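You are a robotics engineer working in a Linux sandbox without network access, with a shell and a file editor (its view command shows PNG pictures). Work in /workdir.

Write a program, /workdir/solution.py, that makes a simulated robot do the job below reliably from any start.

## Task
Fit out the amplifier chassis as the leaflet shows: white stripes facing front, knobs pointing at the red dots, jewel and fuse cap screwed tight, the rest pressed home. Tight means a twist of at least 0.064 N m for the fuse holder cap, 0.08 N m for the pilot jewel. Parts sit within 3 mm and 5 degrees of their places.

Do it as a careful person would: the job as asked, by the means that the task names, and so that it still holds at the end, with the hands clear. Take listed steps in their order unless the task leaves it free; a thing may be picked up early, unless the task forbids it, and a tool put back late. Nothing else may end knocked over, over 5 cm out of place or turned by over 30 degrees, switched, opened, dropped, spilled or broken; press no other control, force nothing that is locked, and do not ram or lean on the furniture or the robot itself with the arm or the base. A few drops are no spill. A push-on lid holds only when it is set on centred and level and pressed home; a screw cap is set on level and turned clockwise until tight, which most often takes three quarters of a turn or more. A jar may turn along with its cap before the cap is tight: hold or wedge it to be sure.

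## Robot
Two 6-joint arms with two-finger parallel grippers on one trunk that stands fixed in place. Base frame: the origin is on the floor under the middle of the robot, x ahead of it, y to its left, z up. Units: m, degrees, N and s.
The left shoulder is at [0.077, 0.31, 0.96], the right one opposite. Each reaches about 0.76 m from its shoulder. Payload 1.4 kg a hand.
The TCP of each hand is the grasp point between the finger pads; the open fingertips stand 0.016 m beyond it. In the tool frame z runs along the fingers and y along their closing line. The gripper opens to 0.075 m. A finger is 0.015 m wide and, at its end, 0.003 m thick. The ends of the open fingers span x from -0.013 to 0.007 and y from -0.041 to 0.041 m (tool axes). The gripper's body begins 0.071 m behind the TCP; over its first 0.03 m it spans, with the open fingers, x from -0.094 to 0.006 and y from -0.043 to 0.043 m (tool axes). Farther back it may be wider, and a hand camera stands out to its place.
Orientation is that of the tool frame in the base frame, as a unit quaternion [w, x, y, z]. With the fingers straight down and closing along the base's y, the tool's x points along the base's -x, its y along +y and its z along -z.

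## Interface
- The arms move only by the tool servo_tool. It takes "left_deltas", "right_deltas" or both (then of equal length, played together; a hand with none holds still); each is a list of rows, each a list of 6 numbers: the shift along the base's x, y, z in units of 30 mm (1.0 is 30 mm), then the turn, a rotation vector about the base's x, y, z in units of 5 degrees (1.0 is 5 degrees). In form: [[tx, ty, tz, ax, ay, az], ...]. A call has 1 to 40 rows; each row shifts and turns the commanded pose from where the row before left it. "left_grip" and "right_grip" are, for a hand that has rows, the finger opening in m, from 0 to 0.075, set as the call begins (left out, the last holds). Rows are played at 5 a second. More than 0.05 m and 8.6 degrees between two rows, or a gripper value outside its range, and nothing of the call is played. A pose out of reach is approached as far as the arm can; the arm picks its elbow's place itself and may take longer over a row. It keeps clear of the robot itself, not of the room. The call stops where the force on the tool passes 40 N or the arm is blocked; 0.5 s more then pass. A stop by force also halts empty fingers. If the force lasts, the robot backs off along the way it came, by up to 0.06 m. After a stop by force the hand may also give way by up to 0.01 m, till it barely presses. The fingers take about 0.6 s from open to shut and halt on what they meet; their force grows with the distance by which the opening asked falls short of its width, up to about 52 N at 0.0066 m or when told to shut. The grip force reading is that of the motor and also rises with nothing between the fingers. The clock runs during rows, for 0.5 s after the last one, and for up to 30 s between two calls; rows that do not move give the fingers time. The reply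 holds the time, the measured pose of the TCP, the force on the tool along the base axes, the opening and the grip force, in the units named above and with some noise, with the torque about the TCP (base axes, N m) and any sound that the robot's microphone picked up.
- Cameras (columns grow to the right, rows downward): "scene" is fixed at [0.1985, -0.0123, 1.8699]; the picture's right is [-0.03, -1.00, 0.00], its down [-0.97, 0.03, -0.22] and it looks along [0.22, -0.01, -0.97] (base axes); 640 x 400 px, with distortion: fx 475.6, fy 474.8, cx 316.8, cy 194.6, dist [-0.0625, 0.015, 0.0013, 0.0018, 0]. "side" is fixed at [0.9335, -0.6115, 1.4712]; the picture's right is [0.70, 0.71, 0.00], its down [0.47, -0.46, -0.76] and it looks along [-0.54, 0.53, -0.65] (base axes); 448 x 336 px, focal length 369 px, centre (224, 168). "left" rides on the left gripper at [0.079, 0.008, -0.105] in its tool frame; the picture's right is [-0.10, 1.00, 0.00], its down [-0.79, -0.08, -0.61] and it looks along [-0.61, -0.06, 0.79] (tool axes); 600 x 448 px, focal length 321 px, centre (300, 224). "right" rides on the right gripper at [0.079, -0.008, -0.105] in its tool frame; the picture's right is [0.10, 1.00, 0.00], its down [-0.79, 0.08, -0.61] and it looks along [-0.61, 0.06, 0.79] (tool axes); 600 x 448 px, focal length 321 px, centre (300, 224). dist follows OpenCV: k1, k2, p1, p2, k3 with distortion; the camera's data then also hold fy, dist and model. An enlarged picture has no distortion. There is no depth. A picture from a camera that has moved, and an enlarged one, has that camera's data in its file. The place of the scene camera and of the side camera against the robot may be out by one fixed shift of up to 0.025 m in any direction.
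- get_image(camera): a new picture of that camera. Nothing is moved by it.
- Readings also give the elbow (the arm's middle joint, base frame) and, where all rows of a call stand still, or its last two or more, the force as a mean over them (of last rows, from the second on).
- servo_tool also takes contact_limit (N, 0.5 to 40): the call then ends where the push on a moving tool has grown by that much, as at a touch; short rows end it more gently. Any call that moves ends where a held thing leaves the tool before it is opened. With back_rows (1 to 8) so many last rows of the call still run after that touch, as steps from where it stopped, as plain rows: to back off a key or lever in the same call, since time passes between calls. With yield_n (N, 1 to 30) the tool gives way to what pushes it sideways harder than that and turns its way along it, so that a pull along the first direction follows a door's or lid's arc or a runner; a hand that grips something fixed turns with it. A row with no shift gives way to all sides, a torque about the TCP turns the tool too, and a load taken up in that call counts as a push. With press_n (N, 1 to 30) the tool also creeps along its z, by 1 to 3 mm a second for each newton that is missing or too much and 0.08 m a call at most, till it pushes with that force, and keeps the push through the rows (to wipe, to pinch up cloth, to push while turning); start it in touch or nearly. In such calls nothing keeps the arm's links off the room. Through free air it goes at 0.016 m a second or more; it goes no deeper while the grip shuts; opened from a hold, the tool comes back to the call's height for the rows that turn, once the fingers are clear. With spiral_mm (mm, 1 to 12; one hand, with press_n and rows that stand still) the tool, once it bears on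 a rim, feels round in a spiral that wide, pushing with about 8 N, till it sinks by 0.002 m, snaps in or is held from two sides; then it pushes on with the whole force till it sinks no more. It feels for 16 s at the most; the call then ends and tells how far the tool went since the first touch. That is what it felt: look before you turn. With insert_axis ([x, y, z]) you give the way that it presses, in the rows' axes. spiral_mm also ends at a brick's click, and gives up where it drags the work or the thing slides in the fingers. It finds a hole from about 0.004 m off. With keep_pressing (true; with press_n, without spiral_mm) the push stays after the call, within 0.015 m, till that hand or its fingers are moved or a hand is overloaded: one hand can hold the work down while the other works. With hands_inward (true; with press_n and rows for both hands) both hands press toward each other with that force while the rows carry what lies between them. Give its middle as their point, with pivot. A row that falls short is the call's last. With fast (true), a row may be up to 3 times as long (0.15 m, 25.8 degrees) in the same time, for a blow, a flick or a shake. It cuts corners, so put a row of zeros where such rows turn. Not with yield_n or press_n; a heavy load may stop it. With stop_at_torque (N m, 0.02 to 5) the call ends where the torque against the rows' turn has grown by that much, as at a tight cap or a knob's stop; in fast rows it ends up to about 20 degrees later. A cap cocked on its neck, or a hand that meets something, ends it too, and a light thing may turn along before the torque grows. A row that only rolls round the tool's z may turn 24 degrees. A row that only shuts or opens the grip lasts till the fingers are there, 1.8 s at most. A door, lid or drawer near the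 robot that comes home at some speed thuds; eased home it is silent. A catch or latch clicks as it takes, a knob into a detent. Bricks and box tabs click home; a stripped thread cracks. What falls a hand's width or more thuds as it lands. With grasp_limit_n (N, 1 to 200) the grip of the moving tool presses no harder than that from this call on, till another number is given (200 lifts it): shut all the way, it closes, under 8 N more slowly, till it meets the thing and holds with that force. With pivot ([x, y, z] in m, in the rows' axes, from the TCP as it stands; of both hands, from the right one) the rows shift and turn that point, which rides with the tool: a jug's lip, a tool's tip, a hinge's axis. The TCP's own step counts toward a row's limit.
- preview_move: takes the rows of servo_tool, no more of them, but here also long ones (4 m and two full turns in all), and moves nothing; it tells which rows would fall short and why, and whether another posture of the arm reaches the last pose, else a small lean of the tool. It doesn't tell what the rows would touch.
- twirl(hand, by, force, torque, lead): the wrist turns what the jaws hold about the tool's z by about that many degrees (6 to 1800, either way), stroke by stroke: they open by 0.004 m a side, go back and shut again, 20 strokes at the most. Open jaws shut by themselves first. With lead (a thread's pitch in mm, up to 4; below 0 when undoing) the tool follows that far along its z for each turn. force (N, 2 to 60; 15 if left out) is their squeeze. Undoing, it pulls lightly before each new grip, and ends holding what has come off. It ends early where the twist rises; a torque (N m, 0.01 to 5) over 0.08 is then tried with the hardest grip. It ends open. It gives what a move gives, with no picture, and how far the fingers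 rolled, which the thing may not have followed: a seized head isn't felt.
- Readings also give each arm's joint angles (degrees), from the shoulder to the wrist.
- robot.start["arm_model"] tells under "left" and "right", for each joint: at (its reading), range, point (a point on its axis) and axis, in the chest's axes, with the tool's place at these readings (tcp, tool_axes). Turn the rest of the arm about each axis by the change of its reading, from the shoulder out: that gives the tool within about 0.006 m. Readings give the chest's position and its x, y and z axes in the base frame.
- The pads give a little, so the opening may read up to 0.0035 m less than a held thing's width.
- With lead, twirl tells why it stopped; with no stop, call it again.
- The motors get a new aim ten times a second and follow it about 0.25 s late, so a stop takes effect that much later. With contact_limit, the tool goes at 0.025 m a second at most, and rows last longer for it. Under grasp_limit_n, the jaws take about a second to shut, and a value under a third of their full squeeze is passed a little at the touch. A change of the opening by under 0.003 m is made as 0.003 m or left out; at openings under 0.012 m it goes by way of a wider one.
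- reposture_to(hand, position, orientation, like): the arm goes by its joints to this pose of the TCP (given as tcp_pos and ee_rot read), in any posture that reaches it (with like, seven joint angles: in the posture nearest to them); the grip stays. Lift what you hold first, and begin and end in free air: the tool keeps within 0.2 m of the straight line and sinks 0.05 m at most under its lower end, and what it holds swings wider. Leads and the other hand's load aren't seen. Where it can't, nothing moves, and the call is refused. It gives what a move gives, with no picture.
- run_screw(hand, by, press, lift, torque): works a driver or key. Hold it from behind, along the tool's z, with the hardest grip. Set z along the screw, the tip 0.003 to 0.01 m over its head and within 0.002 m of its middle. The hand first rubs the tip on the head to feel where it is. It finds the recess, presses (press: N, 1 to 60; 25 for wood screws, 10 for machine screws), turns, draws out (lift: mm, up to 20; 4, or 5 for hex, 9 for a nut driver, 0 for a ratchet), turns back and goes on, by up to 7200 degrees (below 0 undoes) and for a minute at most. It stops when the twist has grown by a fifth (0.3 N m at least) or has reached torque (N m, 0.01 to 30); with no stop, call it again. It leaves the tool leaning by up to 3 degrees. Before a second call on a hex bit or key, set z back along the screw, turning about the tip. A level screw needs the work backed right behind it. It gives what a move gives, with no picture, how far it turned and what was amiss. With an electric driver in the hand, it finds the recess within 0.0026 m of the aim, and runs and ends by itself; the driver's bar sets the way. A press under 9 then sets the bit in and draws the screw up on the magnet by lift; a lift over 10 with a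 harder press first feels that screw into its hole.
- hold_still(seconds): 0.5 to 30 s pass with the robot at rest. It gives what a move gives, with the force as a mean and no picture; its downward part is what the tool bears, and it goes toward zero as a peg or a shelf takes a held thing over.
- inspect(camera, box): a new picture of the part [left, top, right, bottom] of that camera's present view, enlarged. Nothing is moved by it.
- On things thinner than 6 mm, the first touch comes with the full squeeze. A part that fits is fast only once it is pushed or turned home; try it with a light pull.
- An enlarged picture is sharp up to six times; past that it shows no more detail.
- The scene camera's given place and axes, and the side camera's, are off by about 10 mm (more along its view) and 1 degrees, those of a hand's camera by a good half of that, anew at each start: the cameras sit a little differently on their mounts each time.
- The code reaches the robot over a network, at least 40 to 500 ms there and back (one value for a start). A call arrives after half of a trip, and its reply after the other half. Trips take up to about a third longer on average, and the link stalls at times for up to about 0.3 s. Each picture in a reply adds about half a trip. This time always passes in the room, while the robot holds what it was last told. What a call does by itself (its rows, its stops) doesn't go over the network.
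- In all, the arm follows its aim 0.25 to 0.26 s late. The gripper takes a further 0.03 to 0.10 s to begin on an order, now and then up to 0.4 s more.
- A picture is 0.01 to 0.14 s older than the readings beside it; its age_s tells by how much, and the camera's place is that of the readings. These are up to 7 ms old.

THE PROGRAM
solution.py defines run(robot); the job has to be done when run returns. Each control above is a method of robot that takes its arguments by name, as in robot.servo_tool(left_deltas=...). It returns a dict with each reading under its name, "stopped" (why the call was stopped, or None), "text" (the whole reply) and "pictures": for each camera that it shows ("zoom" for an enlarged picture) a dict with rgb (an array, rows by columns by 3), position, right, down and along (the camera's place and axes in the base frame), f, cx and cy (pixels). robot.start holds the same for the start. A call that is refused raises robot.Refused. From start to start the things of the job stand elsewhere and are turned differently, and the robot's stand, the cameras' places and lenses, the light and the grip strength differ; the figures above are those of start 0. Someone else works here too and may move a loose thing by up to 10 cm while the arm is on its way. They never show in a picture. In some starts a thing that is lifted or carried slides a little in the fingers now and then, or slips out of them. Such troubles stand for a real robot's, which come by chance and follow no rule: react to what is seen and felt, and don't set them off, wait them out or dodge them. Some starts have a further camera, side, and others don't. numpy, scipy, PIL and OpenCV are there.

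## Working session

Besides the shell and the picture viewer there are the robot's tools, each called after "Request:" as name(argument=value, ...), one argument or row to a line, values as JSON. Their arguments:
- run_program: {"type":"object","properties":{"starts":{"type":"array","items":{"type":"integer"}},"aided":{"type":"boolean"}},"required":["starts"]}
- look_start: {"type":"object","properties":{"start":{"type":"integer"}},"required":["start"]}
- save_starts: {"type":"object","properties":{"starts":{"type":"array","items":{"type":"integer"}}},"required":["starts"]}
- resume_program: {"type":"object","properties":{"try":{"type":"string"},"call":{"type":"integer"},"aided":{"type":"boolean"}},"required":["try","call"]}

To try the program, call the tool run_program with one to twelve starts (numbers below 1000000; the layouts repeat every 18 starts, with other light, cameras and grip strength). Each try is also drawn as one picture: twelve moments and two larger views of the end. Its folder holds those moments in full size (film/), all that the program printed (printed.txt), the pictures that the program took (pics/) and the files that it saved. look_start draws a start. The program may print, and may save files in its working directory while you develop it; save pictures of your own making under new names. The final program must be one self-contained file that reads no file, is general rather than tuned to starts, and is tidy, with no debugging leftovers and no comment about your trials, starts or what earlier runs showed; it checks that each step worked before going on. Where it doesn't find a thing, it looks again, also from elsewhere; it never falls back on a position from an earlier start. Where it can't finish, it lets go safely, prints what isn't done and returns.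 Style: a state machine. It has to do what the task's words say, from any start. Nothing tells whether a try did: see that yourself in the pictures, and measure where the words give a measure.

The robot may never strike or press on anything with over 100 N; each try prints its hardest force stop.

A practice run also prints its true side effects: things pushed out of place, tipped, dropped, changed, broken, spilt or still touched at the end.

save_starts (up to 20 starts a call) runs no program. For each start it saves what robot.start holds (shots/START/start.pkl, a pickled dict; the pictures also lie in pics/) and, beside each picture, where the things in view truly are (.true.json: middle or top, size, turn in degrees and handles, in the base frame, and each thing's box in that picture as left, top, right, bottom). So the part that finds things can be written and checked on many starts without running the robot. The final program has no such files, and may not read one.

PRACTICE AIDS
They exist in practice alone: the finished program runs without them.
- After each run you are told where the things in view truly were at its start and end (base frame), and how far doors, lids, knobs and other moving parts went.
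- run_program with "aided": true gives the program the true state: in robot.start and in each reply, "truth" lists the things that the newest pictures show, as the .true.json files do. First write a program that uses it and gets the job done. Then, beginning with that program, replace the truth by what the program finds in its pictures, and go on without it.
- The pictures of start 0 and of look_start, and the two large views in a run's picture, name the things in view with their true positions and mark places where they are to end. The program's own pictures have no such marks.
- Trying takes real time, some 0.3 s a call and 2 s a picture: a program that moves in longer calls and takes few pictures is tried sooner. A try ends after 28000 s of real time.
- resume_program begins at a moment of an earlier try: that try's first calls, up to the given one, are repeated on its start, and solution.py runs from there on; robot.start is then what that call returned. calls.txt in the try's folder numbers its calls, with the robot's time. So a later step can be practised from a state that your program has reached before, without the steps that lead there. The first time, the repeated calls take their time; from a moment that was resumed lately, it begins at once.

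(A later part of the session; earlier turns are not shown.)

```bash
cd /workdir; for s in 29 19 25 0 22 26; do echo "== $s"; grep -h "X " runs/029_start$s/trace.txt | cut -c1-200 | head -40; done
```

```text
== 29
X 0 0 [0.3 0.7] [0.1 0.7 0.8] [-1.8  1.2 -1. ] [-1.9  1.5 -1.5]
X 0 1 [0.3 0.7] [1.  1.4 6. ] [-2.7  0.2 -1.7] [-2.7  0.1 -1.5]
X 0 2 [0.3 0.7] [ 1.5 -0.   5.2] [-0.5  0.5 -2.1] [-0.5  0.6 -1.8]
X 0 3 [0.3 0.7] [0.2 0.2 4. ] [-2.3  0.1 -2.3] [-2.1  0.2 -1.8]
X 1 0 [ 0.3 -1. ] [ 0.5 -1.1  2.5] [-0.4 -0.9 -1.7] [-0.4 -0.6 -2.6]
X 1 1 [ 0.3 -1. ] [-0.8 -1.4  4.7] [-1.4  0.1 -2.3] [-1.8 -0.6 -2.5]
X 1 2 [ 0.3 -1. ] [ 0.4 -0.9  6. ] [-0.1  0.3 -2.2] [ 0.1 -0.5 -2.4]
X 1 3 [ 0.3 -1. ] [-0.5 -0.5  2.8] [-0.7  0.4 -2.1] [-0.8 -0.  -2.4]
X 2 0 [0.7 0.4] [-0.3  1.  -0.4] [-0.7  1.2 -1.5] [-0.7  1.4 -1.9]
X 2 1 [0.7 0.4] [ 0.9 -0.6  4.3] [-2.2 -0.4 -2.2] [-2.1 -0.1 -2.3]
X 2 2 [0.7 0.4] [1.  0.8 4.1] [ 0.1  0.6 -2.5] [ 0.3  0.7 -2.1]
X 2 3 [0.7 0.4] [-0.8  0.9  2.2] [-1.3 -0.3 -2.4] [-1.3  0.1 -2.3]
X 3 0 [-0.4  0.5] [0.6 1.5 2.9] [-1.1  1.7 -1.3] [-1.1  1.1 -1.7]
X 3 1 [-0.4  0.5] [0.  0.6 4.2] [-3.   0.9 -1.7] [-3.1  0.4 -2. ]
X 3 2 [-0.4  0.5] [ 0.6 -0.1  7.8] [-1.3  0.4 -1.9] [-1.4  0.7 -1.8]
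X 3 3 [-0.4  0.5] [-1.4 -0.1  1.4] [-1.5  1.1 -1.5] [-1.   1.7 -1.1]
X 4 0 [0.3 0.2] [-0.2 -0.5  1.9] [ 0.5 -0.5 -1.3] [ 0.4  0.8 -1.9]
X 4 1 [0.3 0.2] [1.3 0.1 6. ] [ 9.5 -0.7  9.7] [ 9.1 -0.6  7.9]
X 4 2 [0.3 0.2] [-0.3  0.4  3.2] [-1.4  0.8 -2.1] [-1.2  0.9 -2.3]
X 4 3 [0.3 0.2] [0.4 0.3 3.2] [-0.9  0.2 -2.3] [-1.   0.2 -1.8]
X 5 0 [0.  0.4] [-0.1  0.2  3.9] [ 0.   1.7 -1.3] [ 0.1  1.4 -1.5]
X 5 1 [0.  0.4] [-0.3  1.3  3.9] [7.5 1.6 9.2] [6.9 1.3 8.2]
X 5 2 [0.  0.4] [0.3 0.2 3.7] [-1.   0.8 -1.6] [-1.1  0.7 -1.7]
X 5 3 [0.  0.4] [-0.8  1.1  3.6] [-2.5 -0.6 -2.3] [-1.7  0.5 -1.9]
X 6 0 [-0.6 -0.1] [-1.6 -0.4  4.5] [ 0.7 -0.  -3.8] [ 0.6 -0.  -4.2]
X 6 1 [-0.6 -0.1] [-1.7 -0.6  2.7] [-2.4  0.  -1.2] [-2.6  1.  -1.3]
X 6 2 [-0.6 -0.1] [ 0.4 -0.2  5.7] [-1.   0.9 -1.4] [-0.9  0.8 -1.1]
X 6 3 [-0.6 -0.1] [-1.4 -1.1  3. ] [-2.1 -0.5 -1.7] [-1.9 -0.2 -1.2]
X 7 0 [-0.4  0.5] [-1.8  0.9  3.3] [ 1.   0.9 -4.1] [ 1.1  1.1 -4.6]
X 7 1 [-0.4  0.5] [0.6 0.5 5.8] [-2.5  0.  -2. ] [-2.7  0.6 -1.9]
X 7 2 [-0.4  0.5] [-1.1  1.   3.2] [-2.2  1.4 -1.7] [-1.9  1.1 -1.8]
X 7 3 [-0.4  0.5] [-1.3 -0.2  4.1] [-1.9  0.5 -2.3] [-1.8  1.9 -1.7]
X 8 0 [ 0.  -0.2] [0.4 0.9 4.3] [-0.  -0.5 -3.6] [-0.  -0.6 -4.1]
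X 8 1 [ 0.  -0.2] [ 0.3 -0.4  3.2] [-3.1 -0.6 -1.4] [-3.4  0.8 -1.5]
X 8 2 [ 0.  -0.2] [ 0.2 -0.6  3.9] [ 0.6  0.5 -3.2] [-0.1 -0.1 -4.1]
X 8 3 [ 0.  -0.2] [-0.3  1.3  3. ] [-0.1  1.1 -2.5] [-1.  -0.3 -4.3]
X 9 0 [-0.6 -0.2] [-0.6  0.6  2.3] [-1.2 -0.1 -0.5] [-1.3 -0.3 -1.2]
X 9 1 [-0.6 -0.2] [-0.4  0.5  3.4] [-3.4 -0.  -1.5] [-3.2  0.  -1.7]
X 9 2 [-0.6 -0.2] [-0.2  0.6  3.8] [-1.1  0.7 -2. ] [-0.7 -1.1 -4.3]
X 9 3 [-0.6 -0.2] [0.3 0.5 4.5] [ 0.2  1.8 -2.1] [-1.   0.4 -4.3]
== 19
X 0 0 [0.3 0.7] [1.4 1.2 5. ] [2.9 2.3 0.6] [5.  2.7 0.5]
X 0 1 [0.3 0.7] [0.4 1.6 4.7] [-0.3  0.5 -2.5] [-0.2  0.1 -9.5]
X 0 2 [0.3 0.7] [-0.3  0.8  3.7] [ 1.   0.2 -9.7] [ -0.1  -0.  -16.7]
X 0 3 [0.3 0.7] [-1.6  0.6  3.5] [ 0.3  0.6 -2. ] [  0.2   1.1 -13.6]
X 1 0 [ 0.3 -1. ] [ 0.7 -1.4  4.3] [ 0.4  0.1 -8.8] [  0.4  -0.1 -17.2]
X 1 1 [ 0.3 -1. ] [-0.2 -0.3  2.2] [ 0.8  0.1 -4. ] [  0.5  -0.8 -11.7]
X 1 2 [ 0.3 -1. ] [ 0.9 -0.4  4.4] [ 1.2  1.1 -7.2] [  0.6   0.3 -14. ]
X 1 3 [ 0.3 -1. ] [-1.5 -1.4  2.7] [ 1.2 -0.6 -3.2] [  0.6  -0.6 -14.8]
X 2 0 [0.7 0.4] [ 0.8 -0.6  3.7] [ 1.1 -0.3 -9.8] [  1.1   0.3 -17.5]
X 2 1 [0.7 0.4] [0.6 0.2 2.3] [ 1.1 -0.2 -4.8] [  0.7  -0.1 -11.7]
X 2 2 [0.7 0.4] [-0.1  0.2  2.3] [ 1.8 -0.  -9.1] [  1.2  -0.6 -16.3]
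X 2 3 [0.7 0.4] [ 1.  -0.3  3.9] [-0.7  0.7 -0.4] [-0.3  1.4 -0.6]
X 3 0 [-0.4  0.5] [-1.1  0.3  4.2] [  0.9   0.2 -11.1] [  1.2  -0.1 -18.9]
X 3 1 [-0.4  0.5] [-0.5  0.1  3.7] [ 1.2  0.8 -4.5] [  0.7   0.4 -12.7]
X 3 2 [-0.4  0.5] [-1.4 -0.2  3. ] [ 1.7 -0.4 -7.8] [  0.9  -0.3 -17.5]
X 3 3 [-0.4  0.5] [-0.9  1.9  4.5] [ 0.5  1.8 -2. ] [  0.7   1.6 -11.6]
X 4 0 [0.3 0.2] [0.3 0.3 3.1] [  0.7   0.8 -11.4] [  1.   -0.6 -18.3]
X 4 1 [0.3 0.2] [ 0.  -0.3  4.4] [ 0.7 -0.1 -4.8] [  0.5   1.2 -13. ]
X 4 2 [0.3 0.2] [ 0.6 -0.2  1.9] [  1.7  -0.6 -10. ] [  0.8   1.1 -18. ]
X 4 3 [0.3 0.2] [0.2 0.1 3.7] [ 0.7  0.5 -1.2] [  0.4   1.2 -10.2]
X 5 0 [0.  0.4] [-0.9  0.3  2.6] [ 0.3  0.4 -9.1] [  0.4  -0.2 -17.9]
X 5 1 [0.  0.4] [-0.5 -0.4  4.8] [ 0.4  0.8 -4.1] [  0.3   1.7 -12.8]
X 5 2 [0.  0.4] [-0.4 -0.1  2.3] [  2.    0.7 -13.4] [  1.9   0.5 -17.5]
X 5 3 [0.  0.4] [0.3 0.3 5.1] [ 0.9  0.2 -2.4] [  0.6   1.3 -11.7]
X 6 0 [-0.6 -0.1] [-1.3 -1.1  4.5] [ 0.5  0.  -7.6] [  0.7   0.5 -14.7]
X 6 1 [-0.6 -0.1] [-0.9 -0.5  1.4] [ 0.5  0.3 -2.2] [  0.5  -0.2 -11.4]
X 6 2 [-0.6 -0.1] [-1.3 -0.5  2.8] [ 1.4  0.3 -8. ] [  0.6  -0.1 -17.5]
X 6 3 [-0.6 -0.1] [-0.7 -0.5  2.4] [ 0.8  0.6 -2.7] [  0.5   0.1 -12.1]
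X 7 0 [-0.4  0.5] [0.2 0.3 4.5] [ 0.1  1.7 -1.9] [  0.4   1.5 -10.1]
X 7 1 [-0.4  0.5] [-0.6 -0.6  4.5] [ 0.3  1.3 -4.2] [  0.2   0.6 -13.1]
X 7 2 [-0.4  0.5] [-0.8 -0.3  3.7] [ 1.2  0.1 -7.2] [  0.5   0.9 -17.3]
X 7 3 [-0.4  0.5] [-1.6 -0.2  2.3] [ 0.2  0.3 -2. ] [  0.1   0.7 -10.8]
X 8 0 [ 0.  -0.2] [ 1.3 -1.2  5.6] [ 0.5 -0.7 -9.2] [  0.5  -0.6 -17.2]
X 8 1 [ 0.  -0.2] [-2.1 -1.1  0.4] [ 0.7 -0.2 -3.7] [  0.6   0.4 -13. ]
X 8 2 [ 0.  -0.2] [ 0.4 -0.3  3.6] [ 1.4 -0.2 -8.5] [  0.6  -0.3 -17.2]
X 8 3 [ 0.  -0.2] [-0.2 -0.6  2.8] [ 0.7  0.2 -1.7] [  0.3   1.1 -10.6]
X 9 0 [-0.6 -0.2] [-2.6 -0.8  2.3] [ 0.4  0.2 -9.4] [  0.5   0.3 -17.1]
X 9 1 [-0.6 -0.2] [-2.5 -0.6  3.2] [ 0.6 -0.1 -4.1] [  0.3  -0.2 -13.1]
X 9 2 [-0.6 -0.2] [-2. -0.  2.] [ 1.3 -0.3 -8.5] [  0.2  -0.9 -17.4]
X 9 3 [-0.6 -0.2] [-0.7 -0.4  2.8] [ 0.4 -0.1 -2.5] [  0.2  -0.3 -11.3]
== 25
X 0 0 [0.3 0.7] [-0.6  1.2  3. ] [-0.1  0.1 -3.1] [ 0.1 -0.1 -4.6]
X 0 1 [0.3 0.7] [-0.5  1.2  4. ] [ 0.   0.7 -3.5] [ 0.1  0.3 -4.5]
X 0 2 [0.3 0.7] [1.5 1.  6.1] [ 0.2  0.8 -3.8] [ 0.1  0.7 -4.1]
X 0 3 [0.3 0.7] [-0.3  1.2  4.2] [ 0.2  0.8 -3.7] [ 0.2  0.6 -5.1]
X 1 0 [ 0.3 -1. ] [-0.4 -0.4  3.2] [-0.4 -0.3 -2.7] [-0.3 -0.4 -4.1]
X 1 1 [ 0.3 -1. ] [ 1.5 -1.4  4.4] [-0.6 -0.8 -3.4] [-0.5 -0.3 -4.8]
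X 1 2 [ 0.3 -1. ] [ 0.9 -0.5  4.8] [-0.5  0.5 -4.4] [-0.1 -0.2 -4.5]
X 1 3 [ 0.3 -1. ] [ 1.3 -0.4  5.7] [-0.8 -0.8 -3.6] [-0.6 -1.2 -4.8]
X 2 0 [0.7 0.4] [1.5 0.9 4.7] [-0.1  0.4 -3.5] [-0.2  0.2 -4.5]
X 2 1 [0.7 0.4] [2.  0.2 6.5] [ 0.2  0.7 -3.2] [ 0.5  0.2 -4.3]
X 2 2 [0.7 0.4] [0.3 0.5 4.3] [ 0.2  0.7 -3.7] [ 0.3  0.1 -4.7]
X 2 3 [0.7 0.4] [-0.8  0.3  3.3] [ 0.3  0.7 -3.5] [ 0.6  0.3 -4.3]
X 3 0 [-0.4  0.5] [-1.8  0.6  3.3] [-1.   1.4 -2.6] [-0.8  1.2 -3.5]
X 3 1 [-0.4  0.5] [0.1 0.2 3.3] [-1.3  0.1 -4.1] [-0.8  0.1 -5. ]
X 3 2 [-0.4  0.5] [0.8 0.3 5.5] [-0.9  1.3 -3.7] [-0.6  0.1 -4.1]
X 3 3 [-0.4  0.5] [0.7 0.4 5.4] [-0.8  0.4 -4.3] [-0.7  0.4 -5.2]
X 4 0 [0.3 0.2] [0.9 0.6 4.4] [-0.7  0.8 -3.2] [-0.7  0.8 -4.2]
X 4 1 [0.3 0.2] [-0.5  0.1  4.6] [-0.3 -0.7 -3.4] [-0.2 -0.5 -4.4]
X 4 2 [0.3 0.2] [0.8 0.2 5.2] [ 0.3  0.6 -3.7] [ 0.3  0.9 -4.4]
X 4 3 [0.3 0.2] [-0.3  0.4  1.8] [ 0.   0.8 -4. ] [ 0.1  1.1 -4.6]
X 5 0 [0.  0.4] [-0.2  0.9  3.9] [-1.2  1.  -3.3] [-1.4  1.  -4.5]
X 5 1 [0.  0.4] [0.4 1.6 5.1] [-1.2  0.9 -4. ] [-1.   0.5 -5. ]
X 5 2 [0.  0.4] [-0.2  0.3  4.2] [-1.3  0.6 -4.3] [-1.1 -0.3 -4.7]
X 5 3 [0.  0.4] [-0.3  1.3  2.2] [-1.6  0.3 -4.4] [-1.6 -0.3 -4.6]
X 6 0 [-0.6 -0.1] [-2.   0.  -0.1] [-1.   0.7 -2.9] [-1.1  0.5 -4.2]
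X 6 1 [-0.6 -0.1] [ 0.4 -0.1  5.1] [-1.1  0.4 -3.9] [-0.9  0.4 -4.7]
X 6 2 [-0.6 -0.1] [-0.5  0.7  5.1] [-1.1  1.2 -4.1] [-1.1  0.1 -4.8]
X 6 3 [-0.6 -0.1] [-1.1  0.   3.4] [-1.3  1.1 -4.5] [-1.1  0.2 -5.4]
X 7 0 [-0.4  0.5] [0.  0.4 5.7] [-1.4  0.7 -3.5] [-1.3  1.  -4.9]
X 7 1 [-0.4  0.5] [2.4 0.8 7.6] [-1.9  0.6 -4.1] [-1.6  0.8 -4.9]
X 7 2 [-0.4  0.5] [2.1 0.3 5.6] [-1.6  0.3 -4.3] [-1.6 -0.4 -4.9]
X 7 3 [-0.4  0.5] [-0.1  1.   4.4] [-1.7  1.1 -4.2] [-1.8  0.7 -5. ]
X 8 0 [ 0.  -0.2] [-0.4  0.2  2.9] [-0.9  0.5 -3.4] [-1.   0.5 -4.2]
X 8 1 [ 0.  -0.2] [0.  0.5 5.2] [-1.1  0.3 -3.6] [-1.  -0.1 -4.8]
X 8 2 [ 0.  -0.2] [ 0.6 -0.5  6.6] [-0.8  1.7 -4.5] [-0.8  0.1 -5.3]
X 8 3 [ 0.  -0.2] [-0.6  0.1  4.7] [-0.7  0.9 -4.3] [-0.8  0.4 -5. ]
X 9 0 [-0.6 -0.2] [-2.  -0.4  2.8] [-1.6  0.  -2.9] [-1.6  0.4 -3.5]
X 9 1 [-0.6 -0.2] [-0.7  0.4  4.2] [-1.4  0.8 -4.2] [-1.   0.1 -4.7]
X 9 2 [-0.6 -0.2] [ 0.8 -0.5  7.8] [-1.3 -0.4 -4.4] [-1.2 -0.4 -4.9]
X 9 3 [-0.6 -0.2] [-0.   0.1  4.2] [-1.5  0.6 -4. ] [-1.4  0.6 -4.7]
== 0
X 0 0 [0.3 0.7] [0.6 0.7 3.1] [-1.1  1.3 -8. ] [-0.8 -0.8 -8.9]
X 0 1 [0.3 0.7] [-0.3  0.6  4.3] [-0.5  0.3 -6.9] [-0.4  0.6 -8.6]
X 0 2 [0.3 0.7] [0.6 0.2 5.8] [-0.7  1.1 -7.9] [-0.2  1.1 -8.7]
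X 0 3 [0.3 0.7] [-0.2  0.8  2.9] [-0.7  1.7 -5.2] [-0.9  1.5 -8.8]
X 1 0 [ 0.3 -1. ] [ 0.6 -0.6  4. ] [ 0.  -0.7 -8.3] [ 0.4 -0.4 -9.8]
X 1 1 [ 0.3 -1. ] [ 0.7 -1.3  4.4] [-3.2 -2.5  0. ] [-3.3 -1.5  0.2]
X 1 2 [ 0.3 -1. ] [-0.1 -1.3  4. ] [ 0.7 -0.5 -8.4] [ 0.9 -1.5 -9.2]
X 1 3 [ 0.3 -1. ] [ 0.  -1.8  3.1] [ 1.1 -0.  -5.7] [ 0.8  1.7 -9.6]
X 2 0 [0.7 0.4] [1.1 1.4 4. ] [ 0.5  0.5 -7.8] [ 1.2 -0.7 -9.4]
X 2 1 [0.7 0.4] [ 2.1 -0.1  4.5] [-2.2 -1.7  0.5] [-2.7  0.3  0.2]
X 2 2 [0.7 0.4] [ 1.  -0.2  2.7] [ 1.3  1.1 -7.5] [ 1.2  1.1 -9.1]
X 2 3 [0.7 0.4] [0.2 0.2 3.4] [-2.9 -0.2 -0.1] [-2.8  2.6  0.2]
X 3 0 [-0.4  0.5] [0.7 0.  5.1] [ 0.5  0.3 -8.7] [ 1.3 -0.9 -9.9]
X 3 1 [-0.4  0.5] [-1.   0.4  4.1] [-4.1 -0.9 -0.1] [-4.2  0.9 -0.5]
X 3 2 [-0.4  0.5] [-0.4 -0.1  4.6] [-1.1 -0.1 -0.4] [-1.4  0.8 -0.3]
X 3 3 [-0.4  0.5] [-0.8 -0.1  2.3] [-4.2 -0.7 -0.7] [-4.4  1.2 -0.3]
X 4 0 [0.3 0.2] [0.7 0.9 4.4] [ 0.6  0.1 -7.6] [ 0.9 -1.7 -9.5]
X 4 1 [0.3 0.2] [-0.8 -0.8  1.8] [-3.6  0.6  0.4] [-3.8  2.7  0.6]
X 4 2 [0.3 0.2] [-1.2  0.9  2.4] [-1.4  0.5  0.1] [-1.6  1.   0.3]
X 4 3 [0.3 0.2] [-0.5 -0.5  2.6] [-3.4  0.2 -0.4] [-3.1  2.   0.2]
X 5 0 [0.  0.4] [-0.7  0.2  2.6] [-0.1  0.9 -7.6] [ 0.7 -0.4 -9.6]
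X 5 1 [0.  0.4] [0.1 1.2 4.4] [-2.4  0.6  0.1] [-2.5  1.7  0.1]
X 5 2 [0.  0.4] [-0.1 -0.1  4.6] [ 0.6  1.4 -7.8] [ 0.9  1.3 -9.3]
X 5 3 [0.  0.4] [-0.5  0.7  2.9] [-3.2 -1.  -0.7] [-3.3  0.9 -0.1]
X 6 0 [-0.6 -0.1] [-1.4  0.2  2.2] [ 0.7  0.6 -6.5] [ 0.9  0.1 -8.7]
X 6 1 [-0.6 -0.1] [-0.8 -0.6  5. ] [ 1.  -0.  -7.2] [ 1.4  1.4 -8.7]
X 6 2 [-0.6 -0.1] [-0.9 -0.4  3.2] [ 1.1  1.7 -7.4] [ 1.1  0.7 -8.6]
X 6 3 [-0.6 -0.1] [-0.6 -0.5  4.3] [-2.2  0.2  0.4] [-2.1  3.2  0.7]
X 7 0 [-0.4  0.5] [0.1 0.8 4.1] [ 0.   0.7 -7. ] [ 0.6 -1.5 -9.2]
X 7 1 [-0.4  0.5] [-0.9  0.8  2.5] [ 0.7  1.7 -7.9] [ 0.8  0.9 -9.4]
X 7 2 [-0.4  0.5] [-0.5  0.3  3.4] [ 0.8  2.3 -7.9] [ 0.9  1.7 -9.3]
X 7 3 [-0.4  0.5] [-0.3  0.9  3.3] [-3.3 -1.1  0.1] [-3.3 -0.   0.2]
X 8 0 [ 0.  -0.2] [ 0.1 -1.   3.2] [-0.2  0.6 -7.5] [ 0.4  0.3 -9.4]
X 8 1 [ 0.  -0.2] [-0.3 -0.3  3. ] [ 0.5  0.8 -8.3] [ 0.4  1.  -9.6]
X 8 2 [ 0.  -0.2] [ 0.6 -0.7  5.1] [ 0.5  1.4 -8.2] [ 0.4  1.1 -9.3]
X 8 3 [ 0.  -0.2] [-1.4 -1.5  2.6] [ 0.3 -0.7 -4. ] [-0.1  1.6 -8.9]
X 9 0 [-0.6 -0.2] [-1.1 -0.9  3.1] [ 0.2 -0.3 -6.2] [ 0.3 -0.2 -9.5]
X 9 1 [-0.6 -0.2] [-1.  -0.4  2.3] [-4.8 -0.8  0.2] [-4.8  1.3  0.3]
X 9 2 [-0.6 -0.2] [-2.2 -1.2  2.2] [ 0.7  1.8 -7.7] [ 0.7  0.8 -9.2]
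X 9 3 [-0.6 -0.2] [-0.7 -1.   3. ] [-4.2 -1.3 -0.1] [-4.1  0.4  0.4]
== 22
X 0 0 [0.3 0.7] [-0.3  1.   2. ] [-0.7  1.1 -7.4] [ 0.2 -0.1 -8.8]
X 0 1 [0.3 0.7] [-0.6  0.9  1.3] [-0.7  1.4 -2.5] [-0.8  1.  -8.3]
X 0 2 [0.3 0.7] [0.5 0.2 6.1] [ 0.5  0.3 -7.1] [ 0.2  0.5 -8.8]
X 0 3 [0.3 0.7] [-0.9 -0.2  2.8] [-0.1  0.4 -4.3] [-0.5  0.9 -9.1]
X 1 0 [ 0.3 -1. ] [-0.8 -1.2  1.7] [ 0.8 -0.5 -7.7] [ 1.1 -1.1 -9. ]
X 1 1 [ 0.3 -1. ] [ 0.1 -2.   5.1] [ 0.8 -1.3 -3.9] [ 0.8 -1.2 -8.5]
X 1 2 [ 0.3 -1. ] [ 0.  -0.8  5.6] [ 1.9 -0.4 -8.1] [ 1.4 -0.3 -8.9]
X 1 3 [ 0.3 -1. ] [-1.1 -2.   2.2] [ 1.4 -1.  -3.7] [ 1.1 -0.  -9.1]
X 2 0 [0.7 0.4] [0.7 0.7 3.5] [ 0.7  1.3 -7.4] [ 1.4  1.3 -8.3]
X 2 1 [0.7 0.4] [ 0.8 -0.4  3.9] [ 0.7  0.4 -4.4] [ 0.7  0.7 -8.7]
X 2 2 [0.7 0.4] [0.1 0.7 4.6] [ 1.8  0.6 -7.7] [ 1.2  0.3 -9. ]
X 2 3 [0.7 0.4] [0.5 0.3 3.1] [ 1.3  0.1 -3.5] [ 0.9  0.4 -8.9]
X 3 0 [-0.4  0.5] [-0.9  0.5  5. ] [ 1.2  0.4 -7.5] [ 1.3  0.3 -8.8]
X 3 1 [-0.4  0.5] [-0.6  0.2  2.8] [ 1.1  0.4 -6.6] [ 1.1  0.3 -9. ]
X 3 2 [-0.4  0.5] [-0.7  0.9  3.8] [ 1.8  1.1 -6.5] [ 0.9  0.5 -8.7]
X 3 3 [-0.4  0.5] [-0.8  0.1  3. ] [ 1.4 -0.1 -4.1] [ 1.1  0.8 -8.5]
X 4 0 [0.3 0.2] [-0.1  1.1  3.5] [ 1.   0.7 -5.9] [ 0.9  1.  -8.5]
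X 4 1 [0.3 0.2] [0.6 0.1 2.7] [ 1.1 -0.  -6.6] [ 1.2 -0.5 -8.8]
X 4 2 [0.3 0.2] [-0.7 -0.5  2.7] [-0.8  0.8 -1. ] [-0.4  1.  -1.4]
X 4 3 [0.3 0.2] [0.1 0.3 2.9] [ 1.4  1.6 -3.9] [ 0.7  1.5 -8.7]
X 5 0 [0.  0.4] [-0.3  0.5  3.9] [ 0.3 -0.6 -7.9] [ 1.  -0.3 -9.1]
X 5 1 [0.  0.4] [-0.1  0.8  5.5] [ 0.6  1.1 -5.3] [ 0.4  0.4 -8.4]
X 5 2 [0.  0.4] [-0.8  0.7  3. ] [ 1.5  0.9 -6.9] [ 1.   0.3 -8.7]
X 5 3 [0.  0.4] [-1.3  0.2  3.8] [ 0.9 -0.2 -4.3] [ 0.9  0.2 -8.6]
X 6 0 [-0.6 -0.1] [-1.9  0.1  3.5] [ 0.  -0.  -0.9] [-0.  -0.7 -1.3]
X 6 1 [-0.6 -0.1] [-0.5 -0.4  4.6] [ 1.4 -0.5 -4.4] [ 1.4 -0.8 -8.9]
X 6 2 [-0.6 -0.1] [-1.2  0.1  2.5] [ 2.2  0.9 -7.3] [ 1.5  0.5 -8.9]
X 6 3 [-0.6 -0.1] [-1.6 -0.2  3.3] [ 1.8 -0.3 -2.9] [ 1.3 -0.5 -9.2]
X 7 0 [-0.4  0.5] [-1.2  0.8  3. ] [ 1.  -0.5 -7.2] [ 0.9 -0.3 -8.2]
X 7 1 [-0.4  0.5] [-0.9  0.3  3.3] [ 1.1  0.3 -5. ] [ 0.9  0.5 -8.3]
X 7 2 [-0.4  0.5] [0.9 1.  7.2] [ 1.6  1.2 -7. ] [ 0.9 -0.3 -9. ]
X 7 3 [-0.4  0.5] [-0.3  0.1  3.7] [ 1.4  0.8 -4.1] [ 0.8  0.4 -8.3]
X 8 0 [ 0.  -0.2] [-0.1  0.3  5.5] [ 1.1 -0.  -5.8] [ 1.3  0.7 -8.2]
X 8 1 [ 0.  -0.2] [-0.9 -0.2  4.1] [ 1.2  0.4 -4.6] [ 1.   0.5 -8.5]
X 8 2 [ 0.  -0.2] [ 0.8 -1.5  5.1] [ 1.7  0.3 -7.7] [ 1.2  0.3 -8.7]
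X 8 3 [ 0.  -0.2] [ 0.4 -0.1  4.2] [ 1.5  1.  -3.9] [ 0.9  0.5 -8.3]
X 9 0 [-0.6 -0.2] [-0.3 -0.6  4.5] [ 0.7 -0.8 -5.6] [ 0.5 -0.5 -8.2]
X 9 1 [-0.6 -0.2] [-0.5 -0.5  4.6] [ 0.5  0.4 -4.5] [ 0.8  0.4 -8.4]
X 9 2 [-0.6 -0.2] [-0.7 -0.2  2.8] [ 1.7  1.4 -7.3] [ 0.9  0.7 -8.8]
X 9 3 [-0.6 -0.2] [-1.9  0.1  2.7] [ 1.1  0.7 -4.3] [ 0.8  1.1 -8.5]
== 26
X 0 0 [0.3 0.7] [1.  1.1 4.3] [ 1.   1.  -0.4] [ 1.1  1.3 -0.7]
X 0 1 [0.3 0.7] [-2.2  0.1  1.8] [-1.3 -0.3 -1. ] [-1.  -0.6 -0.9]
X 0 2 [0.3 0.7] [-1.7  0.8  2. ] [-0.8  0.8 -0.3] [-0.6  0.  -0.8]
X 0 3 [0.3 0.7] [-0.2  0.9  2.6] [-1.8 -0.9 -1.6] [-2.2 -0.5 -0.5]
X 1 0 [ 0.3 -1. ] [ 0.6 -1.2  2.6] [ 0.5  0.3 -3.2] [ 0.6 -0.2 -3.7]
X 1 1 [ 0.3 -1. ] [ 0.7 -0.2  3.8] [-1.8  0.5 -1.3] [-1.6 -0.  -1.2]
X 1 2 [ 0.3 -1. ] [-0.6 -1.2  2.5] [-0.5 -0.3 -1.2] [-0.4 -1.2 -0.9]
X 1 3 [ 0.3 -1. ] [-1.4 -1.   1.9] [-1.7 -0.4 -1.5] [-1.7 -0.9 -1. ]
X 2 0 [0.7 0.4] [0.3 0.5 3. ] [ 1.   1.1 -0.5] [ 1.1  0.9 -0.9]
X 2 1 [0.7 0.4] [-0.8  0.5  3.3] [-1.2 -0.  -1.2] [-1.2 -0.5 -0.8]
X 2 2 [0.7 0.4] [-0.7  0.1  3.6] [-0.6  0.6 -1.4] [ 0.6  0.2 -3.8]
X 2 3 [0.7 0.4] [0.6 0.2 1.3] [-0.8 -0.6 -1.6] [-0.8 -0.1 -0.9]
X 3 0 [-0.4  0.5] [1.  0.7 4.1] [-0.7  1.  -0.2] [-0.8  0.5 -1.1]
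X 3 1 [-0.4  0.5] [-2.4  0.6  2.2] [-1.5  0.3 -1. ] [-1.6 -1.6 -0.9]
X 3 2 [-0.4  0.5] [-2.2  0.2  2.4] [-0.9  0.2 -0.9] [-0.5 -0.5 -0.8]
X 3 3 [-0.4  0.5] [-0.8  0.1  2. ] [-1.5  0.6 -1.3] [-1.2 -0.1 -0.7]
X 4 0 [0.3 0.2] [0.1 0.6 2.4] [ 0.4  1.1 -0.2] [ 0.4  0.4 -0.6]
X 4 1 [0.3 0.2] [-0.4 -0.1  1.1] [-2.2 -0.2 -1.1] [-1.8 -0.2 -0.8]
X 4 2 [0.3 0.2] [-1.   0.3  3.8] [ 0.1  0.3 -1.7] [-0.4 -0.8 -3.6]
X 4 3 [0.3 0.2] [ 0.2 -1.  -0.7] [-1.9 -0.8 -1.6] [-4.8 -1.2 -1.1]
X 5 0 [0.  0.4] trouble something is in the hand's way
X 5 1 [0.  0.4] trouble something is in the hand's way
X 5 2 [0.  0.4] trouble something is in the hand's way
X 5 3 [0.  0.4] trouble something is in the hand's way
X 6 0 [-0.6 -0.1] trouble something is in the hand's way
X 6 1 [-0.6 -0.1] trouble something is in the hand's way
X 6 2 [-0.6 -0.1] trouble something is in the hand's way
X 6 3 [-0.6 -0.1] trouble something is in the hand's way
X 7 0 [-0.4  0.5] trouble something is in the hand's way
X 7 1 [-0.4  0.5] trouble something is in the hand's way
X 7 2 [-0.4  0.5] trouble something is in the hand's way
X 7 3 [-0.4  0.5] trouble stopped in row 2 (left hand): the force on the tool passed its limit at 44 N (the readings are from after the stop); the commanded pose is now the measured one
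X 8 0 [ 0.  -0.2] trouble something is in the hand's way
X 8 1 [ 0.  -0.2] trouble stopped in row 2 (left hand): the force on the tool passed its limit at 51 N (the readings are from after the stop); the commanded pose is now the measured one
X 8 2 [ 0.  -0.2] trouble stopped in row 2 (left hand): the force on the tool passed its limit at 51 N (the readings are from after the stop); the commanded pose is now the measured one
X 8 3 [ 0.  -0.2] trouble stopped in row 2 (left hand): the force on the tool passed its limit at 46 N (the readings are from after the stop); the commanded pose is now the measured one
X 9 0 [-0.6 -0.2] trouble something is in the hand's way
X 9 1 [-0.6 -0.2] trouble stopped in row 2 (left hand): the force on the tool passed its limit at 44 N (the readings are from after the stop); the commanded pose is now the measured one
X 9 2 [-0.6 -0.2] trouble something is in the hand's way
X 9 3 [-0.6 -0.2] trouble stopped in row 2 (left hand): the force on the tool passed its limit at 47 N (the readings are from after the stop); the commanded pose is now the measured one
```

```bash
cd /workdir; cat src/00_head.py src/50_robot.py
```

```text
"""Fit out the amplifier chassis in the order of the leaflet.

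All poses are 4 x 4 matrices in the frame of the chassis: origin in the middle of its top plate,
x to the back, y to the left, z up. The lettering on the plate ties every camera, and through the
hand cameras both arms, to that frame. Lengths are in metres and angles in radians.
"""
import base64
import zlib
from contextlib import suppress
from dataclasses import dataclass, field

import cv2
import numpy as np
from scipy.optimize import least_squares

MM = 1e-3
DEG = np.pi / 180
UP = np.array([0.0, 0.0, 1.0])
SIDES = {"left": 1, "right": -1}


class Trouble(Exception):
    """A step did not work out; the state machine looks again and goes on from what it sees."""


class Stopped(Trouble):
    """The robot cut a move short."""


def trace(*args):  #DEV
    pass  #DEV


def record(*args, **more):  #DEV
    pass  #DEV


# ---------------------------------------------------------------------------------------------
# Rigid motions
# ---------------------------------------------------------------------------------------------

def unit(v):
    return v / np.maximum(np.linalg.norm(v, axis=-1, keepdims=True), 1e-12)


def wrap(angle):
    return (angle + np.pi) % (2 * np.pi) - np.pi


def length(v):
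    return np.linalg.norm(v, axis=-1)


def rotation(vector):
    vector = np.asarray(vector, float)
    angle = length(vector)[..., None, None]
    skew = np.cross(np.eye(3), unit(vector)[..., None, :])
    return np.eye(3) + np.sin(angle) * skew + (1 - np.cos(angle)) * skew @ skew


def rotation_vector(matrix):
    skew = np.array([matrix[2, 1] - matrix[1, 2], matrix[0, 2] - matrix[2, 0], matrix[1, 0] - matrix[0, 1]]) / 2
    sine = np.linalg.norm(skew)
    return skew * np.arctan2(sine, (np.trace(matrix[:3, :3]) - 1) / 2) / max(sine, 1e-12)


def frame(axes=np.eye(3), origin=(0, 0, 0)):
    """Pose(s) from axes (as columns) and origin."""
    axes, origin = np.asarray(axes, float), np.asarray(origin, float)
    pose = np.zeros(np.broadcast_shapes(axes.shape[:-2], origin.shape[:-1]) + (4, 4))
    pose[..., :3, :3], pose[..., :3, 3], pose[..., 3, 3] = axes, origin, 1
    return pose


def turn(axis, angle):
    """Pose(s) of a turn about the axis with that index."""
    angle = np.asarray(angle, float)
    pose = np.tile(np.eye(4), angle.shape + (1, 1))
    i, j = (axis + 1) % 3, (axis + 2) % 3
    pose[..., i, i] = pose[..., j, j] = np.cos(angle)
    pose[..., j, i], pose[..., i, j] = np.sin(angle), -np.sin(angle)
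    return pose


def shift(x=0.0, y=0.0, z=0.0):
    return frame(origin=np.stack(np.broadcast_arrays(x, y, z), -1))


def nudge(six):
    """Pose from a shift and a rotation vector."""
    return frame(rotation(six[3:]), six[:3])


def invert(pose):
    axes = np.swapaxes(pose[..., :3, :3], -1, -2)
    return frame(axes, -(axes @ pose[..., :3, 3:])[..., 0])


def carry(pose, points):
    """Points given in the frame of the pose(s), in the outer frame."""
    points = np.asarray(points, float)
    moved = points @ np.swapaxes(pose[..., :3, :3], -1, -2)
    return moved + (pose[..., :3, 3] if points.ndim == 1 else pose[..., None, :3, 3])


def gap(start, end):
    """Shift and rotation vector, both in the outer axes, that lead from one pose to another."""
    return np.r_[end[:3, 3] - start[:3, 3], rotation_vector(end[:3, :3] @ start[:3, :3].T)]


def advance(pose, six):
    """The pose after a shift and a turn about its own origin, both in the outer axes."""
    return frame(rotation(six[..., 3:]) @ pose[..., :3, :3], pose[..., :3, 3] + six[..., :3])


def heading(pose):
    return np.arctan2(pose[..., 1, 0], pose[..., 0, 0])


# ---------------------------------------------------------------------------------------------
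# The robot: cameras and arms in the frame of the chassis
# ---------------------------------------------------------------------------------------------

ROUGH_BASE = shift(-.585, 0, -.797)


class Camera:
    """Takes enlarged pictures of places."""

    def __init__(self, robot, name):
        picture = robot.start["pictures"][name]
        self.robot, self.name = robot, name
        self.whole, self.distortion = View.of(picture), picture.get("dist", (0, 0))[:2]
        self.whites = []

    @property
    def white(self):
        """The colour of the top plate in this camera's pictures."""
        return np.median(self.whites, 0)

    def balance(self, view):
        pixels = view.project(np.stack(np.meshgrid(np.linspace(-.09, .02, 12), np.linspace(-.16, .16, 30), 0), -1))
        u, v = pixels[view.shows(pixels)].astype(int).T
        if len(u) > 100 and len(self.whites) < 9:
            self.whites.append(np.percentile(view.rgb[v, u], 55, axis=0))

    def place(self, read=None):
        """The camera's true pose, given the one that came with its latest picture."""
        raise NotImplementedError

    def outline(self):
        """The camera's whole view from where it is now, without a new picture."""
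        return self.whole.at(self.place())

    def raw_pixels(self, points):
        view = self.outline()
        flat = np.clip((view.project(points) - view.centre) / view.focal, -1.5, 1.5)
        square = (flat ** 2).sum(-1, keepdims=True)
        return view.centre + view.focal * flat * (1 + self.distortion[0] * square + self.distortion[1] * square ** 2)

    def take(self, middle, zoom):
        half = self.whole.size / zoom / 2
        middle = np.clip(middle, half, self.whole.size - half)
        box = [round(float(edge), 2) for edge in (*(middle - half), *(middle + half))]
        view = View.of(self.robot.inspect(camera=self.name, box=box)["pictures"]["zoom"])
        return view.at(self.place(view.pose))

    def shoot(self, points, most=6.0):
        """One picture of these points, as large as it can be."""
        pixels = np.clip(self.raw_pixels(points), 0, self.whole.size)
        low, high = pixels.min(0), pixels.max(0)
        return self.take((low + high) / 2, np.clip((self.whole.size / (high - low + 6)).min(), 1.05, most))

    def map(self, height, low, high, resolution):
        """A top view of a level rectangle, pieced together from as many pictures as it takes."""
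        view = self.outline()
        grid = np.stack(np.meshgrid(*np.linspace(low, high, 40).T, height), -1).reshape(-1, 3)
        zoom = np.clip(resolution * np.median(view.depth(grid)) / view.focal, 1.05, 6)
        pixels = self.raw_pixels(grid)
        pixels, step = pixels[view.shows(pixels)], .9 * view.size / zoom
        tiles = []
        if len(pixels):
            count = np.ceil((np.ptp(pixels, axis=0) + 1) / step)
            corner = (pixels.min(0) + pixels.max(0) - count * step) / 2
            tiles = [self.take(corner + (cell + .5) * step, zoom) for cell in np.unique((pixels - corner) // step, axis=0)]
        return stitch(top_view(tiles[0].eye if tiles else view.eye, height, low, high, resolution), tiles)


class FixedCamera(Camera):
    """A camera in the room."""

    def __init__(self, robot, name):
        super().__init__(robot, name)
        self.pose = ROUGH_BASE @ self.whole.pose

    def place(self, read=None):
        return self.pose

    def register(self, lettering):
        """Finds the camera's true pose by the lettering; tells whether that worked."""
        ahead = carry(self.pose @ invert(self.whole.pose), (.58, 0, 0))[:2]
        view = self.map(0, ahead - (.2, .42), ahead + (.2, .42), 1200)
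        found = lettering.locate(view, .26, np.arange(-15, 16, 3) * DEG, [1], (.03, .03))
        if found:
            self.pose = found[0] @ invert(view.pose) @ self.pose
            view = self.map(0, (-.1, -.17), (.05, .17), 2400)
            found = lettering.refine(view, (.05, .05), False)
        if found:
            self.pose = found[0] @ invert(view.pose) @ self.pose
            self.balance(view.at(found[0]))
        return bool(found)

    def robot_base(self):
        """The robot's level base frame, as far as this camera's given place tells it."""
        level = turn(2, heading(self.pose @ invert(self.whole.pose)))
        return shift(*self.pose[:3, 3] - carry(level, self.whole.eye)) @ level


class HandCamera(Camera):
    def __init__(self, robot, arm):
        super().__init__(robot, arm.side)
        self.arm = arm

    def place(self, read=None):
        if read is not None:
            self.arm.track(read @ invert(self.arm.model.nominal_mount))
        return self.arm.tool @ self.arm.model.mount


class Arm:
    """One arm with its gripper and its camera, moved and read in true poses."""
    ROW = np.array([.03] * 3 + [5 * DEG] * 3)

    def __init__(self, robot, side):
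        self.robot, self.side = robot, side
        self.origin = shift(.06, .3 * SIDES[side], .96)
        self.rest = np.array([80 * SIDES[side], -5, 75, 60, 0, 0]) * DEG
        self.camera = HandCamera(robot, self)
        self.q, self.lag, self.snaps = None, np.zeros(6), 0
        self.read(robot.start)
        self.aim, self.opening = self.reading, self.width
        self.model = ArmModel(ROUGH_BASE @ self.origin, invert(self.aim) @ self.camera.whole.pose)

    def read(self, reply):
        w, *axis = reply[self.side + "_ee_rot"]
        angle = 2 * np.arctan2(np.linalg.norm(axis), w)
        self.reply, self.width = reply, reply[self.side + "_grip_width"]
        self.snaps += any("heard" in line and "snap" in line for line in reply["text"].splitlines())
        self.track(frame(rotation(unit(np.array(axis)) * angle), reply[self.side + "_tcp_pos"]))

    def track(self, reading):
        q = inverse(invert(self.origin) @ reading)
        if self.q is not None:
            self.lag = np.clip(self.lag + q - self.q, -ArmModel.BACKLASH, ArmModel.BACKLASH)
        self.q, self.reading = q, reading

    @property
    def tool(self):
        return self.model.tool(self.q, self.lag)

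    @property
    def aimed(self):
        return inverse(invert(self.origin) @ self.aim)

    @property
    def parked(self):
        return np.abs(self.q - self.rest).max() < 5 * DEG

    def play(self, steps, grip=None, **options):
        """Plays steps of the aim, given in the robot's axes; the robot takes shifts in tenths of a millimetre."""
        steps = np.array(steps)
        steps[:, :3] = np.diff(steps[:, :3].cumsum(0).round(4), axis=0, prepend=0)
        if grip is not None:
            self.opening = options[self.side + "_grip"] = float(np.clip(grip, 0, .075))
        for first in range(0, len(steps), 40):
            rows = steps[first:first + 40]
            self.read(self.robot.servo_tool(**{self.side + "_deltas": (rows / self.ROW).tolist()}, **options))
            for row in rows:
                self.aim = advance(self.aim, row)
            if self.reply["stopped"]:
                reason = self.reply["stopped"]
                self.regain()
                raise Stopped(reason)

    def regain(self):
        """Sets the aim to where the arm is; a stop, or many rows, leave it at an unknown place nearby."""
        self.aim, reply = self.reading, self.reply
        try:
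            self.read(self.robot.reposture_to(hand=self.side, position=reply[self.side + "_tcp_pos"],
                                              orientation=reply[self.side + "_ee_rot"], like=reply[self.side + "_joint angles"]))
        except self.robot.Refused as refusal:  #DEV
            trace("refused", refusal)  #DEV
        except self.robot.Refused:
            pass

    def steps_through(self, angles, stretch=1):
        """Steps of the aim through these motor angles."""
        aims = [self.aim, *(self.origin @ forward(np.asarray(angles)))]
        steps = []
        for before, after in zip(aims, aims[1:]):
            step = gap(before, after)
            count = int(max(length(step[:3]) / .048, length(step[3:]) / (8.4 * DEG)) / stretch) + 1
            steps += [step / count] * count
        return steps

    def follow(self, waypoints, **options):
        """Moves through motor angles along straight lines between them, easing in and out."""
        angles = np.array([self.q, *waypoints])
        fine = np.concatenate([np.linspace(a, b, 12, endpoint=False) for a, b in zip(angles, angles[1:])] + [angles[-1:]])
        tools = forward(fine)
        lengths = [max(length(step[:3]) / .044, length(step[3:]) / (7.8 * DEG), 1e-6) for step in map(gap, tools, tools[1:])]
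        along = np.r_[0, np.cumsum(lengths)]
        speeds = np.ones(int(along[-1]) + 2)
        speeds[[0, -1]] = .5
        stations = np.cumsum(speeds) / speeds.sum() * along[-1]
        self.play(self.steps_through(np.stack([np.interp(stations, along, joint) for joint in fine.T], -1)), **options)

    def glide(self, tool, speed=.06, slack=0.0):
        """Moves along a straight line to a true pose."""
        start = self.tool
        whole = gap(start, tool)
        count = int(max(length(whole[:3]), .25 * length(whole[3:])) / (.2 * speed)) + 1
        tools = advance(start, np.linspace(0, whole, count + 1)[1:])
        self.play(self.steps_through(self.model.motor_angles(tools) + slack))

    def approach(self, tool, way, distances):
        """Closes in on a true pose along `way`; tells by how much the joints trail their aim in doing so."""
        slack = np.zeros(6)
        for index, distance in enumerate(distances):
            station = shift(*-way * distance) @ tool
            aim = self.model.motor_angles(station) + slack
            self.play(self.steps_through([(self.aimed + aim) / 2, aim]))
            trace(f"    approach {distance / MM:.0f} off", (gap(station, self.tool) / np.repeat([MM, DEG], 3)).round(1))  #DEV
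            if index and length(gap(self.tool, station)[:3]) > 8 * MM:
                raise Trouble("something is in the hand's way")
            slack += (self.aimed - self.q + self.lag - slack) * (.7 if index else 1)
        return slack

    def settle(self, tool, tolerance=MM, tries=2):
        """Shifts the aim till the tool rests at a true pose; tells how far it is still off."""
        for _ in range(tries):
            if length(gap(self.tool, tool)[:3] * (1, 1, .6)) > tolerance:
                change = self.model.motor_angles(tool) - self.model.motor_angles(self.tool)
                self.play(self.steps_through([self.aimed + .8 * change]))
        return length(gap(self.tool, tool)[:3])

    def give(self, q, force, point):
        """How far the aim has to lie beyond the motor angles q for the hand to press with forces at a point."""
        axes, lever = self.model.base[:3, :3], point - self.model.tool(q)[:3, 3]
        return np.concatenate([force @ axes, np.cross(lever, force) @ axes], -1) @ jacobian(q) / STIFFNESS

    def shove(self, q, force, point):
        """Presses down briefly, leaning the push only as far as the soft joints need to bear it."""
        lean = np.stack(np.meshgrid(*[np.linspace(-.5, .5, 21)] * 2), -1).reshape(-1, 2)
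        give = self.give(q, force * np.c_[lean, -np.ones(len(lean))], point)
        strain = np.maximum((np.abs(give) / MOST_GIVE).max(1), 1) - np.minimum(joint_room(q + give), 0) / (10 * DEG)
        best = np.argmin(strain + 4 * (lean ** 2).sum(1))
        trace(f"  shove {force} lean {lean[best]} give {(give[best] / DEG).round(1)} room {joint_room(q + give[best]) / DEG:.0f}")  #DEV
        self.play(self.steps_through(q + np.outer((.2, .4, .4, 1, 1, .4, .03), give[best]), 3), fast=True)

    def grip(self, opening, force=200):
        self.play([np.zeros(6)] * (1 if opening else 2), opening, grasp_limit_n=force)

    def balls(self, q, load=None, opening=None):
        """Balls that fill the fingers, the rest of the hand, what it holds and the arm at these motor angles."""
        hand = np.vstack([finger_balls(self.width if opening is None else opening), BODY, np.zeros((0, 4)) if load is None else load])
        return np.concatenate([carry_balls(self.model.tool(q), hand), arm_balls(self.model.base, q)], -2)

    def solids(self):
        """The room that the other arm has to leave this one."""
        balls = [] if self.parked else self.balls(self.q)
        return [Solid.cylinder(shift(*centre), radius + .015, -radius - .015, radius + .015)
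                for *centre, radius in balls if radius != 19 * MM and (radius > .01 or radius < 2 * MM)]

    def route(self, goal, solids, load=None, opening=None):
        """Waypoints to motor angles that keep off the solids, the more so the farther from both ends; or None."""
        ends = self.balls(np.array([self.q, goal]), load, opening)
        tight = clearance(ends, solids)

        def clear(start, end):
            balls = self.balls(np.linspace(start, end, 2 + int(np.abs(end - start).max() / (1.5 * DEG))), load, opening)
            away = length(balls[:, None, 0, :3] - ends[:, 0, :3])
            return (clearance(balls, solids) >= np.minimum((tight + .15 * away).min(1) - 1.5 * MM, .018)).all()

        def travel(vias):
            return np.abs(np.diff([self.q, *vias, goal], axis=0) * (1, 1, 1, .7, .7, .4)).sum()

        if joint_room(goal) < -2 * DEG:
            return None
        rises = np.outer((0, 4, 8, 13, 19, 26, 35), (0, -1, 0, .6, 0, 0))
        swerves = np.random.default_rng(0).normal((0, -15, 10, 5, 0, 0), (8, 10, 15, 15, 12, 8), (40, 6))
        for detours in (rises[:1], rises, np.vstack([rises, swerves])):
            firsts, lasts = ([via for via in np.clip(end + detours * DEG, JOINT_LOW + DEG, JOINT_HIGH - DEG) if clear(end, via)]
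                             for end in (self.q, goal))
            pairs = sorted(((first, last) for first in firsts for last in lasts), key=travel)
            for first, last in pairs[:50] + pairs[50::8]:
                if clear(first, last):
                    return [first, last, goal]
        return None

    def move(self, goal, solids, load=None, opening=None):
        route = self.route(goal, solids, load, opening)
        if not route:
            raise Trouble("no clear way for the arm")
        self.follow(route, grip=opening)

    def outlooks(self, target, distances, solids, aside=(12 * DEG, 24 * DEG), count=8000):
        """Motor angles at which the camera has the target beside the fingers, and where the camera is then."""
        low, high = (-np.pi, 0, -np.pi, aside[0], distances[0]), (np.pi, 70 * DEG, np.pi, aside[1], distances[1])
        yaw, pitch, roll, tilt, distance = np.random.default_rng(0).uniform(low, high, (count, 5)).T
        axes = turn(2, yaw) @ turn(1, np.pi - pitch) @ turn(2, roll)
        cameras = axes @ self.model.mount @ turn(0, tilt)
        eyes = target - cameras[:, :3, 2] * distance[:, None]
        q = self.model.motor_angles(shift(*(eyes - cameras[:, :3, 3]).T) @ axes)
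        able = (joint_room(q) > 8 * DEG) & (np.abs(q[:, 4]) < 62 * DEG) & (np.abs(q[:, 5]) < 95 * DEG)
        able[able] = clearance(self.balls(q[able]), solids, .04) > .03
        return q[able], eyes[able]

    def sight(self, view, found):
        """Corrects the arm's model by a pose of its camera that the lettering has given."""
        if found:
            self.model.learn(self.q, self.lag, *found[:2])
            self.camera.balance(view.at(found[0]))
```

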